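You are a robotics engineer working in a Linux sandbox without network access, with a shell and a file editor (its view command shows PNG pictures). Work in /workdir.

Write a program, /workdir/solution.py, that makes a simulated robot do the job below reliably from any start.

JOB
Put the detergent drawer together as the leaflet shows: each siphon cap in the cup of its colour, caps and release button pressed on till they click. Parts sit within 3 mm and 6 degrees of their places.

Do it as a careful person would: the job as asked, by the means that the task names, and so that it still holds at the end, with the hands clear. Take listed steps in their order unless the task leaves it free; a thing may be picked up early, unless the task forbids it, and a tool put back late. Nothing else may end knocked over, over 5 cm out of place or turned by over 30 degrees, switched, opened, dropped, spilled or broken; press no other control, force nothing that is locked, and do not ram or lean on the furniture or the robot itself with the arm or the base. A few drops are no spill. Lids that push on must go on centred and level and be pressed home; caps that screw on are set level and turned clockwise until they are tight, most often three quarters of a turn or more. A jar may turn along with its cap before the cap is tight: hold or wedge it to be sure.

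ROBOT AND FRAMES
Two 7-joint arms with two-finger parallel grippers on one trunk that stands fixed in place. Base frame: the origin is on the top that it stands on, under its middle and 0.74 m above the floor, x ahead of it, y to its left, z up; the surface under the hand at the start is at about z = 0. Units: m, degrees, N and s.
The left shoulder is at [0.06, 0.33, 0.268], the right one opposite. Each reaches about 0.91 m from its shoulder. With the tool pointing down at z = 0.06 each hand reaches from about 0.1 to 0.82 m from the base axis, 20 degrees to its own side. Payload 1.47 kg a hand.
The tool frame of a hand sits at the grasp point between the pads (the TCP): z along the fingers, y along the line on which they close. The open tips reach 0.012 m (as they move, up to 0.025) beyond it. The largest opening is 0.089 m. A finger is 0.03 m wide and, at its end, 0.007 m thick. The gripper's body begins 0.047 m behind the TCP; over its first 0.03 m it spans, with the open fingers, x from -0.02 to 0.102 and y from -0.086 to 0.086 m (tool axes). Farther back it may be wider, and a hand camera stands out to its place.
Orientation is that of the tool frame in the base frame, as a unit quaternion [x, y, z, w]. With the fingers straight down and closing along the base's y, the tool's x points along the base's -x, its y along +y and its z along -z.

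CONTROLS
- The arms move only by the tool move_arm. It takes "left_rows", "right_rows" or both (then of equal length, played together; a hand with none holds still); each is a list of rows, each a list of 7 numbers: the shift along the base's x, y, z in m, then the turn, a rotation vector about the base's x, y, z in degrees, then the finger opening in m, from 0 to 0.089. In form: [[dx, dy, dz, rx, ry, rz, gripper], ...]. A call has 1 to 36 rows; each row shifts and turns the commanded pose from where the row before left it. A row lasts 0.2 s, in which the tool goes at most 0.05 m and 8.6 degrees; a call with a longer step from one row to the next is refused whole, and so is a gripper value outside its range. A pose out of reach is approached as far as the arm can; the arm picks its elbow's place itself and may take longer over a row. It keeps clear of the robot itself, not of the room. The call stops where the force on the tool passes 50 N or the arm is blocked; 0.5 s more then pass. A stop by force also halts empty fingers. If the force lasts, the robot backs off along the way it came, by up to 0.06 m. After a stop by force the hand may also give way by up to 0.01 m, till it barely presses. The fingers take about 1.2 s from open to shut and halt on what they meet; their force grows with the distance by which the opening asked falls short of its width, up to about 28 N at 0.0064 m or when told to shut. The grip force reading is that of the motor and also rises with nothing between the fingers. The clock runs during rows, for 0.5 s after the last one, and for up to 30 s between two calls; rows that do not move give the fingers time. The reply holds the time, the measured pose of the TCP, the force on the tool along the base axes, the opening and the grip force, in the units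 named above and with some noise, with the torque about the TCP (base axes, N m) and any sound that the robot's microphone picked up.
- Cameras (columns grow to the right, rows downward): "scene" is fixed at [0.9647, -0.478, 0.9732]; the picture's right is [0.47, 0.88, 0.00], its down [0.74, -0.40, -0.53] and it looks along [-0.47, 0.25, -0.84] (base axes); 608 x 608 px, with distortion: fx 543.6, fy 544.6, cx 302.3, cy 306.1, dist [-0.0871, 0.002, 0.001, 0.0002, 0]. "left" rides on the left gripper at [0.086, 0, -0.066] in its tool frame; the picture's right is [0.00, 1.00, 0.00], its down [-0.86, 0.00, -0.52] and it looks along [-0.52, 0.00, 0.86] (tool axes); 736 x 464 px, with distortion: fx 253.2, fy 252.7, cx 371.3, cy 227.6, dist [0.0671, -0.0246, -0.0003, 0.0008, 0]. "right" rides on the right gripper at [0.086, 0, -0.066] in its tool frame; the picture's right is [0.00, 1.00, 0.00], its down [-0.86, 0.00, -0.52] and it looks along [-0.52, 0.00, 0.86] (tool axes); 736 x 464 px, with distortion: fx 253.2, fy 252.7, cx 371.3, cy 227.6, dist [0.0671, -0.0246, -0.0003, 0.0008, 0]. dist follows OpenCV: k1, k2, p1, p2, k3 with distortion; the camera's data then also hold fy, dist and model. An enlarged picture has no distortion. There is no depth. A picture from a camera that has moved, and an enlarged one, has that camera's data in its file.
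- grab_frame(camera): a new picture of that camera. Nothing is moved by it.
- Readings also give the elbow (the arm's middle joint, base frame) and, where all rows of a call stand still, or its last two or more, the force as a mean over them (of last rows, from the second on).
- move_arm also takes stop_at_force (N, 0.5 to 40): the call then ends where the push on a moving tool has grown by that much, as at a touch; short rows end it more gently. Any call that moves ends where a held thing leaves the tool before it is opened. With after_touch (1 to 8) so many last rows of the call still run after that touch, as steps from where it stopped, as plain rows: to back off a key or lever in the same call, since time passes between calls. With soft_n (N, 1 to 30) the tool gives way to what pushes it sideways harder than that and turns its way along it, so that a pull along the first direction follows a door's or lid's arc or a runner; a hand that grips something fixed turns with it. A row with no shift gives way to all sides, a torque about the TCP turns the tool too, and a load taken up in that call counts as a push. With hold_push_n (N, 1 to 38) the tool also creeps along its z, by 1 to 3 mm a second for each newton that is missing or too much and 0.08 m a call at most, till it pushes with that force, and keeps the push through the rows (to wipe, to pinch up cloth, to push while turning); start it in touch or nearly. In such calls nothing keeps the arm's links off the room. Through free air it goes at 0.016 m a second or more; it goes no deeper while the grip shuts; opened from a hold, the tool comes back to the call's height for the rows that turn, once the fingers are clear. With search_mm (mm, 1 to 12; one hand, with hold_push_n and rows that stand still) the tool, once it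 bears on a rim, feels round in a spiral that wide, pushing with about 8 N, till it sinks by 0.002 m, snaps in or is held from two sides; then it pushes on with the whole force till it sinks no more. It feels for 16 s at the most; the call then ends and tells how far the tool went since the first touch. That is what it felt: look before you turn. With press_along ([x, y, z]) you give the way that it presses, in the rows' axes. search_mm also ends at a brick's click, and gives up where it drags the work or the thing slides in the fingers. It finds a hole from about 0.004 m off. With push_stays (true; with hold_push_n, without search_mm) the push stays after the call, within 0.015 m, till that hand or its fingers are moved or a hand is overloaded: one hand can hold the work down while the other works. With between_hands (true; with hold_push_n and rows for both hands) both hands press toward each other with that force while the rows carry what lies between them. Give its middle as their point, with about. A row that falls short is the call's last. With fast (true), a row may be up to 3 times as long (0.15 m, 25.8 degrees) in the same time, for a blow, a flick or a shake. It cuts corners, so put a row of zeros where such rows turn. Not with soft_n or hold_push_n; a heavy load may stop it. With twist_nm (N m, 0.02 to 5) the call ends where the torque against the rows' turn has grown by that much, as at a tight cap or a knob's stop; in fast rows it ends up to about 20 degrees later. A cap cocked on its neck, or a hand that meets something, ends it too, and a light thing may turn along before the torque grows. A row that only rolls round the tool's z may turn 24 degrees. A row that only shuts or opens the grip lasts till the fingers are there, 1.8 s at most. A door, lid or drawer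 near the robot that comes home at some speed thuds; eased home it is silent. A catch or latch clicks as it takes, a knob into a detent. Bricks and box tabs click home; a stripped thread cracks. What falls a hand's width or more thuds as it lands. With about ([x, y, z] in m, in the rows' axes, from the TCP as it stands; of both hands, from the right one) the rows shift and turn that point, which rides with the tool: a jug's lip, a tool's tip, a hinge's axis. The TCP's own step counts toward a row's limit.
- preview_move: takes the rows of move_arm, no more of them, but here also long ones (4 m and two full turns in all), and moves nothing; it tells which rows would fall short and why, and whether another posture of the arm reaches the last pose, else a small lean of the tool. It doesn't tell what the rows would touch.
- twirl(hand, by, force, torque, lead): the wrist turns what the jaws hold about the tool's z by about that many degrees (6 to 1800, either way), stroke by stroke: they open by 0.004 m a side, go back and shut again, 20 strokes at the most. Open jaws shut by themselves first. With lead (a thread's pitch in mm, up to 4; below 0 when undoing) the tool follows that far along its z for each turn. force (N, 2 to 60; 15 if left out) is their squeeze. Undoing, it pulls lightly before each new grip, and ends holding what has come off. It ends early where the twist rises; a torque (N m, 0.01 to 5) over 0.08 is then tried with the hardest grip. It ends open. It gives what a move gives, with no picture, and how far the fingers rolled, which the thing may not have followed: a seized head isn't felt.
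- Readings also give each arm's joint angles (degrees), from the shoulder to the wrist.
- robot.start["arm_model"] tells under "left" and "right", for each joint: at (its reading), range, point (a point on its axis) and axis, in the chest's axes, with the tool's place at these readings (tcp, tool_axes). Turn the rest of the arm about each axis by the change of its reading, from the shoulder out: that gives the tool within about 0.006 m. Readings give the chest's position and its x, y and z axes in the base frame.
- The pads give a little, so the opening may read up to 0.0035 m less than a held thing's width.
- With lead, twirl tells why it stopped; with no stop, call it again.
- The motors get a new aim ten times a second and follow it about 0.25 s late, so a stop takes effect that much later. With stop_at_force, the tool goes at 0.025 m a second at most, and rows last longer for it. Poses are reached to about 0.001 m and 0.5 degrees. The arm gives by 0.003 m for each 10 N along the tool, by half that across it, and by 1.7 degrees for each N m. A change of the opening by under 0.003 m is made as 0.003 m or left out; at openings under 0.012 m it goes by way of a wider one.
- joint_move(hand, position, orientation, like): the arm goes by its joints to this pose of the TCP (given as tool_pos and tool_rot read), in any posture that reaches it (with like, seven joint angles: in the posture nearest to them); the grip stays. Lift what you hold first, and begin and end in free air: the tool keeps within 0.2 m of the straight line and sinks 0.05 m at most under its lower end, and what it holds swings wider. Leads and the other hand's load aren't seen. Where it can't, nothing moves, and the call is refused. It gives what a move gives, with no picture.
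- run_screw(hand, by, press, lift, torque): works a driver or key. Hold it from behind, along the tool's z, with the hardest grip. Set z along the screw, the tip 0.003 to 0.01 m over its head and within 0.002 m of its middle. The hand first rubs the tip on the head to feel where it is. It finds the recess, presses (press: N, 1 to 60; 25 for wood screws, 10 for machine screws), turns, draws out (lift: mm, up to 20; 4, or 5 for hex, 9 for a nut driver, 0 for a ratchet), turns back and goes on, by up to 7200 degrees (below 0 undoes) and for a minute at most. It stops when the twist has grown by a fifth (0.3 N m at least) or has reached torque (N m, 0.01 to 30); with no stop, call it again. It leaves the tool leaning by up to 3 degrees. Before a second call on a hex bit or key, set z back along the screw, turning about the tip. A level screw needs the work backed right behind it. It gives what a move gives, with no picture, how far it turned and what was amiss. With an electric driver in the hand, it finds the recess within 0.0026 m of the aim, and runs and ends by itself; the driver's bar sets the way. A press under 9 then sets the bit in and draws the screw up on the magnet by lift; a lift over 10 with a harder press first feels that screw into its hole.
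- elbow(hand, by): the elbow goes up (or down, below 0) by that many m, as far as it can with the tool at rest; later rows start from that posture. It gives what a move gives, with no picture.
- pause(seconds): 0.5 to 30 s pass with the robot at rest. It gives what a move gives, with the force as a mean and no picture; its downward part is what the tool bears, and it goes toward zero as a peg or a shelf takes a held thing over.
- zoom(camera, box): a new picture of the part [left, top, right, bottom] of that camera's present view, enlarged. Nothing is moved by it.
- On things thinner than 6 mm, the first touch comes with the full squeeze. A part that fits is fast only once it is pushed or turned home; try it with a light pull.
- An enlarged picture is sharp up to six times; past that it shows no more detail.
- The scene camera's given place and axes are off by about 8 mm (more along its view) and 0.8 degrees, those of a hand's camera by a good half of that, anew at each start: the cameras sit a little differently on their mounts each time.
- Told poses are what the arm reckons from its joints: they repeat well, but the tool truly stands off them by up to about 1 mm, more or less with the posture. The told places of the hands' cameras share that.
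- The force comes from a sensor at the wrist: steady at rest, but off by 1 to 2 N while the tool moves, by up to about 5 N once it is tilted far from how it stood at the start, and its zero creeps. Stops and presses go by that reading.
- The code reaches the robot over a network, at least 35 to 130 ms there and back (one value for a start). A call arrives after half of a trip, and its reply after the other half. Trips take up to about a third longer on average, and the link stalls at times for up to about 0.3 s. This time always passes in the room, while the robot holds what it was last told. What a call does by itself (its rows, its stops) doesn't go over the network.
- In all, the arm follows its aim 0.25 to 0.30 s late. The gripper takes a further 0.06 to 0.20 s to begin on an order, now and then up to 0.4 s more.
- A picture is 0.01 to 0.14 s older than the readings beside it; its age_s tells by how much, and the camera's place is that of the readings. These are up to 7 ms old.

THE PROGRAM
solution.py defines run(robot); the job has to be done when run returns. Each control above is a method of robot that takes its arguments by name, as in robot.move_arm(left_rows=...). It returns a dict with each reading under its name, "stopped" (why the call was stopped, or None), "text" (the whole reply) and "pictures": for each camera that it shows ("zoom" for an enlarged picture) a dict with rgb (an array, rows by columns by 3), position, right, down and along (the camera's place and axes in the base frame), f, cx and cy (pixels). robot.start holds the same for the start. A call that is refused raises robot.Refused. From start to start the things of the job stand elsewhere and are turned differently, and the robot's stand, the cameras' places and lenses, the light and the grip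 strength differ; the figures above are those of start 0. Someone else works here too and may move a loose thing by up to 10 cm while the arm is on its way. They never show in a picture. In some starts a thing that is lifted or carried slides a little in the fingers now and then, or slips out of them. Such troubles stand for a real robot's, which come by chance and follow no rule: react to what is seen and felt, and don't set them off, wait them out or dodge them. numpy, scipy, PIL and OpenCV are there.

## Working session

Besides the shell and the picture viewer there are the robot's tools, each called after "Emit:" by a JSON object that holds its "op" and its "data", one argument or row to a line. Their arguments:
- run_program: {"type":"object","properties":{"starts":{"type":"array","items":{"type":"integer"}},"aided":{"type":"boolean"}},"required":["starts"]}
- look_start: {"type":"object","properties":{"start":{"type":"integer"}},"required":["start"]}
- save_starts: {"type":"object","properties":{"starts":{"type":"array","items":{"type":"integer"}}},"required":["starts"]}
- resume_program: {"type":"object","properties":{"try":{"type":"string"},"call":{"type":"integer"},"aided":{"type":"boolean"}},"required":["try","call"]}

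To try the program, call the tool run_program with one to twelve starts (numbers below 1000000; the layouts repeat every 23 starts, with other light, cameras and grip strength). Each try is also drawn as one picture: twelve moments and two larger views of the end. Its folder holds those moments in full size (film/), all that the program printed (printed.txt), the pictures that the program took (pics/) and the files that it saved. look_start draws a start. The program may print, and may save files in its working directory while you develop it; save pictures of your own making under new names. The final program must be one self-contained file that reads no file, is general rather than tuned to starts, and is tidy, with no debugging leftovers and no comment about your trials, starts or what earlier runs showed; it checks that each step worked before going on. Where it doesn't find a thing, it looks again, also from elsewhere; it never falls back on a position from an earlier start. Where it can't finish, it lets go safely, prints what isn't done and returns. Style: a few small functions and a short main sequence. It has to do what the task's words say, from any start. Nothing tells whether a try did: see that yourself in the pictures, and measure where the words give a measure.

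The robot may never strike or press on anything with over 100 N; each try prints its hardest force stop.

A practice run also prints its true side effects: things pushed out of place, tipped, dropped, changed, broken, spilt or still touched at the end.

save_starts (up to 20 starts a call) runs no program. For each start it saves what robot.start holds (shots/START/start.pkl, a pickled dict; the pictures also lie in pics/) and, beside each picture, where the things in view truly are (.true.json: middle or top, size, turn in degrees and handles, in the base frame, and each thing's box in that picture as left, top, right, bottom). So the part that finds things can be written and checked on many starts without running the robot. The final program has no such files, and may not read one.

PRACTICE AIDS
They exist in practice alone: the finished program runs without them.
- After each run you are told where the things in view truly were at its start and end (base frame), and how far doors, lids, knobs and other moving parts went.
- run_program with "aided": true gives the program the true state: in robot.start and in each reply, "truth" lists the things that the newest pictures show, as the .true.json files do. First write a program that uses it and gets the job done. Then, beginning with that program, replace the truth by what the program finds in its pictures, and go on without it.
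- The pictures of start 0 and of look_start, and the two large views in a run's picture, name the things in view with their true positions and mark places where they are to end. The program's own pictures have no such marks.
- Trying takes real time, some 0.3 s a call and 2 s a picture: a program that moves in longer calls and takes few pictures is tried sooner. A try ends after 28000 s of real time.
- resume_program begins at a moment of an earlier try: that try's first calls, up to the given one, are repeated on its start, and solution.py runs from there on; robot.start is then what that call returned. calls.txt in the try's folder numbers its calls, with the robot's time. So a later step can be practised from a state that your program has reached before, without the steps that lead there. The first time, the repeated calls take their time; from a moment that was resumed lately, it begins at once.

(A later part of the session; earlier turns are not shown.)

```bash
cd /workdir && grep "^\[ 14[57] " runs/019_start2/log.txt | grep move_arm | cut -c100-500; grep "^\[ 428 " runs/019_start5/log.txt | cut -c100-500;  W=200 tmp/lg 019_start5 290 322 | grep -v "fit \|rec " | tail -24; grep -h "out of reach" runs/01[6-9]*/log.txt | sed 's/.*approached as far as the arm can: //; s/[0-9.]*//g' | cut -c1-80 | sort | uniq -c
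```

```text
 F [ 0.8  0.6 -0.3] w16.0 g21.9 right hand out of reach, approached as far as the arm can: row 2 (row 2: the arm would meet the robot's body; short by 0.012 m and 0.0 degrees)
[ 0.5  0.6 -0.7] w16.0 g22.4 right hand out of reach, approached as far as the arm can: row 1 (row 1: the arm would meet the robot's body; short by 0.013 m and 0.0 degrees)
 [-0.1  0.2 -0.1] w89.0 g0.0 
[301 406 1192] mv r n7 d[0. 0. -6.] o0.0 saf=2 -> p [215.8 32.5 26.1] F [-0.2 -0.3 0.4] w15.7 g28.0 stopped in row 7 (right hand): force by as much as was asked; the commanded pose now lies on the row
[302 408 1196] mv r n1 d[0. 0. 0.] o23.7 -> p [214.9 32.1 26.2] F [-0.2 -0.1 -0.1] w23.7 g0.0 
[303 410 1200] mv r n7 d[0. 0. 89.4] o23.7 -> p [215.1 31.9 115.7] F [-0.3 -0.3 -0.3] w23.7 g0.1 
[304 411 1204] mv r n1 d[0. 0. 0.] o89.0 -> p [215.1 31.9 115.7] F [-0.3 -0.1 -0.1] w89.0 g0.0 
[304 411 1204] PICK_UP
[304 411 1204] APPROACH
[305 414 1211] joint_move r dq0.5 q[50 -6 17 140 2 47 -85] -> p [216.6 31.9 135.] F [-0.4 0.4 -0.1] w89.0 g0.0 
[305 414 1212] LOOK blue cap
[305 414 1212] IDENTIFY ['blue cap'] [225. 25. 8.]
[307 417 1220] mv r n9 d[-0.7 -0.1 -85.1] r[0.3 0.3 -0.1] o24.0 -> p [215.8 31.9 49.8] F [-0.2 -0.2 0.1] w24.0 g0.0 
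[309 419 1225] mv r n6 d[0.6 0.7 -23.3] r[0. -0. -0.1] o24.0 saf=5 -> p [215.9 32.5 26.] F [-0.2 0. -0.3] w24.0 g0.0 
[310 420 1229] mv r n1 d[0. 0. 0.] o0.0 -> p [215.9 32.5 26.1] F [-0.1 0.1 -0.2] w15.7 g27.5 
[311 422 1237] mv r n7 d[0. 0. 90.7] o0.0 -> p [216.2 32.1 117.8] F [-0.3 -0.2 -0.2] w15.7 g28.0 
[312 422 1239] SET_DOWN
[313 424 1244] joint_move r dq0.2 q[48 -5 18 142 3 42 -86] -> p [215.4 31.9 116.7] F [-0.3 -0.1 -0.3] w15.7 g28.2 
[315 426 1254] mv r n5 d[-0.4 0.2 -78.] r[0.1 -0.1 0.1] o0.0 -> p [214.1 32. 38.4] F [-0.1 0. 0.] w15.7 g28.0 
[317 427 1259] mv r n1 d[0.8 0.1 -9.] r[0.1 -0.2 0.1] o0.0 -> p [215.4 31.8 30.] F [0. -0.2 -0.3] w15.7 g27.8 
[318 428 1266] mv r n7 d[0. 0. -6.] o0.0 saf=2 -> p [216. 32.5 26.5] F [0. -0.3 0.2] w15.7 g27.9 stopped in row 6 (right hand): force by as much as was asked; the commanded pose now lies on the row's 
[319 430 1268] mv r n1 d[0. 0. 0.] o23.7 -> p [215.9 32.5 26.4] F [-0.1 -0.1 0.] w23.7 g0.1 
[320 432 1273] mv r n7 d[0. 0. 88.8] o23.7 -> p [215.4 32.2 115.2] F [-0.2 -0.1 -0.2] w23.7 g0.0 
[321 433 1277] mv r n1 d[0. 0. 0.] o89.0 -> p [215.4 32.1 114.8] F [-0.3 0. 0.] w89.0 g0.0 
[321 433 1277] PICK_UP
[321 433 1277] APPROACH
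[322 433 1285] joint_move REFUSED it found no way there; nothing moved [91. 9. -2. 128. -40. 73. -39.]
      1 row  (row : the arm is stretched; short by  m and  degrees)
     30 row  (row : the arm would meet the robot's body; short by  m and  degrees)
```

```bash
cd /workdir && W=200 tmp/lg 019_start9 41 118 | grep -v "fit drawer" | awk '/LINE_UP|LOWER|PRESS|LOOK_AT|FIT_PART|INSERT|SET_DOWN|heard|PRINT|saf|hold_push/ || /fit /' | cut -c1-190 | head -64
```

```text
[49 84 237] FIT_PART divider
[53 91 256] fit divider q0.92 e368 c[637.7 -346.2 35.] yaw-45.4 z[0.0, 0.0, 1.0] d[0.3 -0.4 -0.3] ERR[0.7 -0.2 -1.] yaw-45.0 tilt0
[55 94 261] mv r n6 d[-0.5 0.3 -21.8] r[0.1 0. 0.1] o40.0 saf=5 -> p [635.9 -345.4 74.3] F [0.2 0.1 -0.3] w40.2 g0.1 
[58 97 274] fit divider q0.93 e435 c[637.5 -346.4 119.3] yaw-45.6 z[0.01, 0.0, 1.0] d[0.4 -0.1 0.3] r[0.1 0.2 0.] ERR[1.5 -0.4 -0.7] yaw-45.0 tilt0
[58 97 274] fit divider q0.92 e428 c[637.6 -346.5 119.3] yaw-45.6 z[0.01, 0.0, 1.0] d[0.5 -0.2 0.4] r[0.1 0.3 -0.1] ERR[1.6 -0.5 -0.7] yaw-45.0 tilt0
[58 97 274] fit divider q0.92 e428 c[637.7 -346.5 119.3] yaw-45.7 z[0.01, -0.0, 1.0] d[0.5 -0.2 0.4] r[0.1 0.3 -0.1] ERR[1.7 -0.5 -0.7] yaw-45.0 tilt0
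[58 97 274] INSERT divider
[59 99 283] LINE_UP divider 46
[61 99 288] fit divider q0.97 e481 c[335.4 -296.7 115.5] yaw-44.3 z[-0.01, -0.01, 1.0] d[0. -0.1 -3.] r[0.3 -0.5 -0.3] ERR[1.4 -0.7 -1.5] yaw-44.0 tilt1
[64 101 296] fit divider q0.89 e399 c[335.5 -297.1 77.2] yaw-44.3 z[0.0, 0.0, 1.0] d[0.1 -0.1 0.1] r[-0.2 0.2 -0.1] ERR[1.5 -1.1 -0.8] yaw-44.0 tilt0
[64 101 296] fit divider q0.89 e395 c[335.6 -297.1 77.2] yaw-44.4 z[0.0, 0.0, 1.0] d[0.1 -0.1 0.1] r[-0.2 0.2 -0.1] ERR[1.6 -1.1 -0.8] yaw-44.0 tilt0
[64 101 296] fit divider q0.87 e383 c[335.8 -297.3 77.2] yaw-44.5 z[0.0, 0.0, 1.0] d[0.3 -0.3 0.1] r[-0. 0.3 -0.2] ERR[1.8 -1.3 -0.8] yaw-44.0 tilt0
[65 102 299] LOWER 4
[66 104 306] mv r n6 d[0. 0. -8.] o0.0 saf=3 -> p [333.3 -296.5 114.8] F [-0.2 0.4 0.7] w32.0 g27.8 stopped in row 6 (right hand): force by as much as was asked; the commanded pose now lies 
[67 107 317] mv r n12 d[0. 0. 0.] o0.0 hold_push_n=3 press_along=[0, 0, -1] -> p [332.8 -296.9 113.9] F [0.2 -0.1 3.4] w32.0 g27.9 
[68 108 321] mv r n2 d[0. 0. -1.5] o0.0 saf=3 -> p [333.2 -296.9 112.9] F [0.4 -0.6 4.1] w32.0 g27.5 
[69 110 328] mv r n13 d[0. 0. -38.5] o0.0 saf=5 -> p [333.6 -297.3 105.7] F [0.3 0.4 -0.2] w32.8 g27.7 stopped in row 5 (right hand): force by as much as was asked; the commanded pose now li
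[70 113 342] mv r n12 d[0. 0. 0.] o0.0 hold_push_n=3 press_along=[0, 0, -1] -> p [333. -297.1 105.1] F [0.1 0.1 2.6] w32.8 g28.1 
[71 114 346] mv r n1 d[0. 0. 0.] o0.0 saf=3 -> p [332.9 -297.3 105.] F [-0.2 -0.5 2.9] w32.8 g27.9 
[72 115 350] mv r n11 d[0. 0. -30.6] o0.0 saf=5 -> p [332.8 -296.4 104.6] F [0.7 0.2 1.4] w32.8 g27.4 stopped in row 3 (right hand): force by as much as was asked; the commanded pose now lie
[73 118 365] mv r n12 d[0. 0. 0.] o0.0 hold_push_n=3 press_along=[0, 0, -1] -> p [333.1 -297.2 104.8] F [0.2 0.5 3.7] w32.8 g28.0 
[74 119 368] mv r n1 d[0. 0. 0.] o0.0 saf=3 -> p [333.1 -297.2 104.8] F [0.2 0.5 3.6] w32.8 g27.3 
[75 120 373] mv r n11 d[0. 0. -30.4] o0.0 saf=5 -> p [332.8 -297.2 104.] F [0. 0.6 0.5] w32.8 g27.8 stopped in row 3 (right hand): force by as much as was asked; the commanded pose now lies 
[76 120 374] fit divider q0.75 e256 c[333.4 -297.6 62.1] yaw-42.6 z[0.07, -0.05, 1.0] d[-1.4 -0. 0.3] r[2.5 3.6 1.4] ERR[1.4 -2.6 -1.9] yaw-43.0 tilt6
[76 120 374] fit divider q0.90 e425 c[333.4 -296.8 62.9] yaw-43.7 z[0.09, -0.06, 0.99] d[-1.4 0.7 1.] r[3.1 4.8 0.3] ERR[1.4 -1.8 -1.1] yaw-43.0 tilt6
[76 120 374] fit divider q0.88 e396 c[333.4 -296.8 62.9] yaw-43.7 z[0.09, -0.07, 0.99] d[-1.4 0.8 1.] r[3.2 4.8 0.3] ERR[1.4 -1.8 -1.1] yaw-43.0 tilt6
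[77 121 380] LINE_UP divider 46
[79 121 385] fit divider q0.83 e339 c[333.2 -296. 79.4] yaw-43.7 z[0.08, -0.06, 0.99] d[0. 0. 0.1] r[0.2 -0.2 -0.] ERR[1.2 -1. -0.6] yaw-43.0 tilt5
[79 121 385] fit divider q0.84 e354 c[333.2 -296. 79.4] yaw-43.6 z[0.08, -0.06, 0.99] d[-0. 0. 0.1] r[0.2 -0.1 -0.] ERR[1.2 -1. -0.6] yaw-43.0 tilt5
[79 121 385] fit divider q0.83 e345 c[333.2 -296. 79.3] yaw-43.6 z[0.08, -0.06, 0.99] d[-0. 0. 0.] r[0.2 -0.2 -0.] ERR[1.2 -1. -0.7] yaw-43.0 tilt5
[82 123 392] fit divider q0.92 e425 c[333. -296.5 77.4] yaw-43.6 z[-0.01, -0.0, 1.0] d[-0. -0. -0.1] r[-0.2 -0. 0.] ERR[1. -1.5 -0.6] yaw-43.0 tilt1
[82 123 392] fit divider q0.93 e443 c[333. -296.5 77.4] yaw-43.6 z[-0.01, -0.0, 1.0] d[-0. -0. -0.1] r[-0.2 -0. 0.] ERR[1. -1.5 -0.6] yaw-43.0 tilt1
[82 123 392] fit divider q0.95 e459 c[332.6 -296.2 77.4] yaw-43.4 z[-0.01, -0.0, 1.0] d[-0.4 0.2 -0.2] r[-0.3 -0.3 0.3] ERR[0.6 -1.2 -0.6] yaw-43.0 tilt1
[83 124 395] LOWER 4
[84 126 405] mv r n6 d[0. 0. -8.] o0.0 saf=3 -> p [329.2 -293.3 110.7] F [0.2 1.3 0.7] w32.4 g27.9 
[85 128 412] mv r n13 d[0. 0. -38.1] o0.0 saf=5 -> p [329. -293.3 101.2] F [0. 0.3 -0.5] w32.0 g28.0 stopped in row 6 (right hand): force by as much as was asked; the commanded pose now lies
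[86 131 426] mv r n12 d[0. 0. 0.] o0.0 hold_push_n=3 press_along=[0, 0, -1] -> p [329.1 -293.6 100.2] F [0.1 0.3 4.] w32.0 g27.5 
[87 132 430] mv r n1 d[0. 0. 0.] o0.0 saf=3 -> p [329.1 -293.6 100.2] F [0.1 0.2 4.] w32.0 g28.0 
[88 133 435] mv r n10 d[0. 0. -27.6] o0.0 saf=5 -> p [328.1 -293. 98.6] F [0.3 0.8 -0.6] w32.4 g27.6 stopped in row 3 (right hand): force by as much as was asked; the commanded pose now lies
[89 136 449] mv r n12 d[0. 0. 0.] o0.0 hold_push_n=3 press_along=[0, 0, -1] -> p [328.3 -293.5 97.8] F [1. -0.4 1.6] w32.4 g28.6 
[90 137 453] mv r n1 d[0. 0. 0.] o0.0 saf=3 -> p [328.3 -293.5 97.8] F [-0.4 0.9 2.6] w32.4 g27.8 
[91 138 459] mv r n9 d[0. 0. -25.2] o0.0 saf=5 -> p [328.9 -293.1 97.4] F [-0.6 1.4 1.8] w32.4 g27.9 stopped in row 3 (right hand): force by as much as was asked; the commanded pose now lies
[92 141 472] mv r n12 d[0. 0. 0.] o0.0 hold_push_n=3 press_along=[0, 0, -1] -> p [328.8 -293.8 97.7] F [-0.2 -0.7 3.] w32.4 g28.2 
[93 142 475] mv r n1 d[0. 0. 0.] o0.0 saf=3 -> p [328.8 -293.7 97.7] F [0. -0.4 3.] w32.4 g27.6 
[94 143 480] mv r n9 d[0. 0. -25.1] o0.0 saf=5 -> p [328.1 -293.8 97.4] F [-0.6 0.7 1.4] w32.4 g27.8 stopped in row 2 (right hand): force by as much as was asked; the commanded pose now lies
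[95 143 481] fit divider q0.57 e65 c[332.8 -297.2 55.1] yaw-46.5 z[-0.03, 0.07, 1.0] d[0.1 -1.2 -1.] r[-3.8 -1.2 -3.2] ERR[-0.2 -0.2 -2.9] yaw-43.0 tilt9
[95 143 481] fit divider q0.82 e312 c[329.3 -298.1 52.5] yaw-43.5 z[-0.13, 0.09, 0.99] d[-3.4 -2. -3.6] r[-4.8 -6.8 -0.1] ERR[-3.7 -1.1 -5.5] yaw-43.0 tilt9
[95 143 481] fit divider q0.86 e315 c[328. -301.2 49.] yaw-43.2 z[-0.15, 0.07, 0.99] d[-4.8 -5.1 -7.1] r[-3.7 -8.3 0.4] ERR[-5. -4.2 -9.] yaw-43.0 tilt9
[96 144 487] LINE_UP divider 46
[98 144 491] fit divider q0.79 e293 c[329. -297.7 74.4] yaw-43.4 z[-0.12, 0.08, 0.99] d[0.2 -0. 0.1] r[0.1 -0.3 0.2] ERR[-4. -1.7 -5.6] yaw-43.0 tilt9
[98 144 491] fit divider q0.82 e316 c[327.8 -297.1 73.8] yaw-42.9 z[-0.14, 0.08, 0.99] d[-1. 0.6 -0.5] r[-0.1 -1. 0.8] ERR[-5.2 -1.1 -6.2] yaw-43.0 tilt9
[98 144 491] fit divider q0.81 e311 c[329.4 -297.7 74.8] yaw-43.3 z[-0.12, 0.08, 0.99] d[0.7 0. 0.5] r[-0.1 -0.2 0.2] ERR[-3.6 -1.7 -5.2] yaw-43.0 tilt9
[101 146 499] fit divider q0.85 e354 c[335.4 -297.6 77.2] yaw-43.1 z[-0.01, 0.0, 1.0] d[0. -0. 0.1] r[-0.1 -0.1 0.1] ERR[-4.6 -0.6 -4.8] yaw-42.0 tilt2
[101 146 499] fit divider q0.84 e341 c[335.5 -297.5 77.3] yaw-43.0 z[-0.01, 0.01, 1.0] d[0. -0. 0.1] r[-0.2 -0.1 0.1] ERR[-4.5 -0.5 -4.7] yaw-42.0 tilt2
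[101 146 499] fit divider q0.66 e173 c[339.3 -293.2 81.1] yaw-42.3 z[0.06, 0.1, 0.99] d[3.8 4.3 3.9] r[-5.5 3.8 0.8] ERR[-0.7 3.8 -0.9] yaw-42.0 tilt2
[102 147 502] LOWER 4
[103 149 509] mv r n6 d[0. 0. -8.] o0.0 saf=3 -> p [339.7 -296.9 114.1] F [0.2 0.5 -0.7] w32.4 g28.0 
[104 150 514] mv r n13 d[0. 0. -38.5] o0.0 saf=5 -> p [340.1 -296.8 113.6] F [0.1 0.5 0.2] w32.4 g28.1 stopped in row 3 (right hand): force by as much as was asked; the commanded pose now li
[105 153 527] mv r n12 d[0. 0. 0.] o0.0 hold_push_n=3 press_along=[0, 0, -1] -> p [340.4 -297.5 113.5] F [0.8 0.1 2.8] w32.4 g27.8 
[106 154 531] mv r n1 d[0. 0. 0.] o0.0 saf=3 -> p [340.3 -297.3 113.5] F [-0.6 1.1 2.9] w32.4 g27.7 
[107 155 535] mv r n13 d[0. 0. -37.9] o0.0 saf=5 -> p [340.1 -297.4 113.5] F [0.3 0.6 1.7] w32.4 g27.8 stopped in row 2 (right hand): force by as much as was asked; the commanded pose now li
[108 158 547] mv r n12 d[0. 0. 0.] o0.0 hold_push_n=3 press_along=[0, 0, -1] -> p [340.3 -297.3 113.3] F [0.3 -0.1 2.8] w32.4 g28.2 
[109 158 550] mv r n1 d[0. 0. 0.] o0.0 saf=3 -> p [340.4 -297.3 113.3] F [0.3 -0.2 2.8] w32.4 g27.8 
[110 160 555] mv r n13 d[0. 0. -37.7] o0.0 saf=5 -> p [340.2 -297. 113.2] F [0.1 0.2 0.7] w32.4 g28.0 stopped in row 3 (right hand): force by as much as was asked; the commanded pose now lie
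```

```bash
cd /workdir && W=200 tmp/lg 019_start9 59 66 | grep "fit drawer\|mv\|joint" | cut -c1-170; grep "zoom" runs/019_start9/log.txt | awk '$2>=60 && $2<=82' | cut -c1-70;  grep "zoom" runs/019_start7/log.txt | awk '$2>=377 && $2<=378 || $2>=67 && $2<=70' | cut -c1-70; W=200 tmp/lg 019_start7 66 71
```

```text
[59 99 283] joint_move r dq0.4 q[7 -35 0 160 0 55 -39] -> p [333.1 -296.8 157.3] F [0.6 0.1 -0.2] w32.0 g27.3 
[60 99 286] fit drawer q0.92 e1394 c[332.5 -294.6 22.6] yaw-44.0 z[-0.0, -0.0, 1.0] d[-0.2 0. -0.4] r[0.1 -0.1 0.] ERR[0.5 -0.6 -0.4] yaw-43.0 tilt0
[60 99 286] fit drawer q0.92 e1381 c[332.5 -294.6 22.6] yaw-44.0 z[-0.0, -0.0, 1.0] d[-0.2 0. -0.4] r[0.1 -0.1 0.] ERR[0.5 -0.6 -0.4] yaw-43.0 tilt0
[62 101 292] mv r n3 d[-0.1 -0.1 -37.9] r[-0.3 0.3 0.2] o0.0 -> p [333. -296.5 119.4] F [-0.1 0.2 -0.4] w32.0 g28.3 
[63 101 294] fit drawer q0.91 e1364 c[332.8 -294.5 22.6] yaw-44.1 z[-0.0, -0.0, 1.0] d[0.3 0.1 -0.] ERR[0.8 -0.5 -0.4] yaw-43.0 tilt0
[63 101 294] fit drawer q0.91 e1363 c[332.8 -294.5 22.6] yaw-44.1 z[-0.0, -0.0, 1.0] d[0.3 0.1 -0.] ERR[0.8 -0.5 -0.4] yaw-43.0 tilt0
[65 102 299] mv r n1 d[-0.3 -0.2 0.3] r[0.4 -0.1 0.3] o0.0 -> p [333. -296.6 120.4] F [0. 0.2 -0.3] w32.0 g28.1 
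[66 104 306] mv r n6 d[0. 0. -8.] o0.0 saf=3 -> p [333.3 -296.5 114.8] F [-0.2 0.4 0.7] w32.0 g27.8 stopped in row 6 (right hand): force by as much as was asked; the comm
[  60    99  286]  zoom right pic 28 [182  76 552 309]
[  61    99  288]  zoom right pic 29 [111 115 639 448]
[  63   101  294]  zoom right pic 30 [135  67 597 358]
[  64   101  296]  zoom right pic 31 [118 115 632 439]
[  76   120  374]  zoom right pic 32 [118 115 633 440]
[  78   121  382]  zoom right pic 33 [138  65 596 354]
[  79   121  384]  zoom right pic 34 [100 123 618 450]
[  81   123  390]  zoom right pic 35 [108  75 572 367]
[  82   123  392]  zoom right pic 36 [100 123 618 450]
[  68    98  295]  zoom left pic 35 [231 118 493 284]
[  70    99  299]  zoom left pic 36 [239 114 487 270]
[ 377   487 1494]  zoom left pic 144 [327   0 736 258]
[ 378   487 1497]  zoom left pic 145 [ 78   0 642 355]
[66 94 286] fit divider q0.97 e476 c[276.4 412.6 31.6] yaw22.2 z[-0.0, 0.01, 1.0] d[-0.1 0.1 -0.] r[-0.6 -0. -0.1] ERR[-0.6 0.6 -0.4] yaw22.0 tilt0
[66 94 286] -> True 0.8 [-0.1 0.2 -0.]
[66 94 286] FIT_PART flap
[66 94 286] PICK_UP
[66 94 286] APPROACH
[67 98 293] joint_move l dq0.5 q[58 -32 0 162 0 50 41] -> p [207.2 97.6 134.7] F [0.3 0.2 0.1] w88.8 g0.1 
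[67 98 293] LOOK flap
[67 98 293] IDENTIFY ['flap'] [205.7 97.7 34.7]
[68 98 295] rec flap q0.58 e24 c[208.3 97.7 35.] yaw72.4 z[-0.01, -0.0, 1.0] ERR[2.3 -0.3 -0.] yaw-17.0 tilt0
[68 98 295] PRINT flap: the flap is not where it was
[68 98 295] RECOVER
[69 99 297] mv l n1 d[0. 0. 0.] o89.0 -> p [207.1 97.7 134.4] F [0. 0.2 0.] w88.8 g0.1 
[69 99 297] IDENTIFY ['flap'] [205.7 97.7 18.]
[70 99 299] rec flap q0.75 e79 c[204.6 98.1 34.2] yaw73.5 z[-0.0, -0.0, 1.0] ERR[-1.4 0.1 -0.8] yaw-17.0 tilt0
[70 99 299] PICK_UP
[70 99 299] APPROACH
[70 99 300] LOOK flap
[70 99 300] IDENTIFY ['flap'] [204.6 98.1 34.2]
[71 99 303] rec flap q0.54 e13 c[207.8 96.2 34.8] yaw73.0 z[-0.0, 0.01, 1.0] ERR[1.8 -1.8 -0.2] yaw-17.0 tilt0
[71 99 303] PRINT flap: the flap is not where it was
[71 99 303] RECOVER
```

```bash
cd /workdir && python3 tmp/show.py 019_start9 30,31 && cp tmp/v.png tmp/v1.png && python3 tmp/show.py 019_start7 35,145 && python3 -c "
import cv2,numpy as np
cv2.imwrite('tmp/v.png',np.vstack([cv2.imread('tmp/v1.png'),cv2.imread('tmp/v.png')]))"
```

```text
(no output)
```

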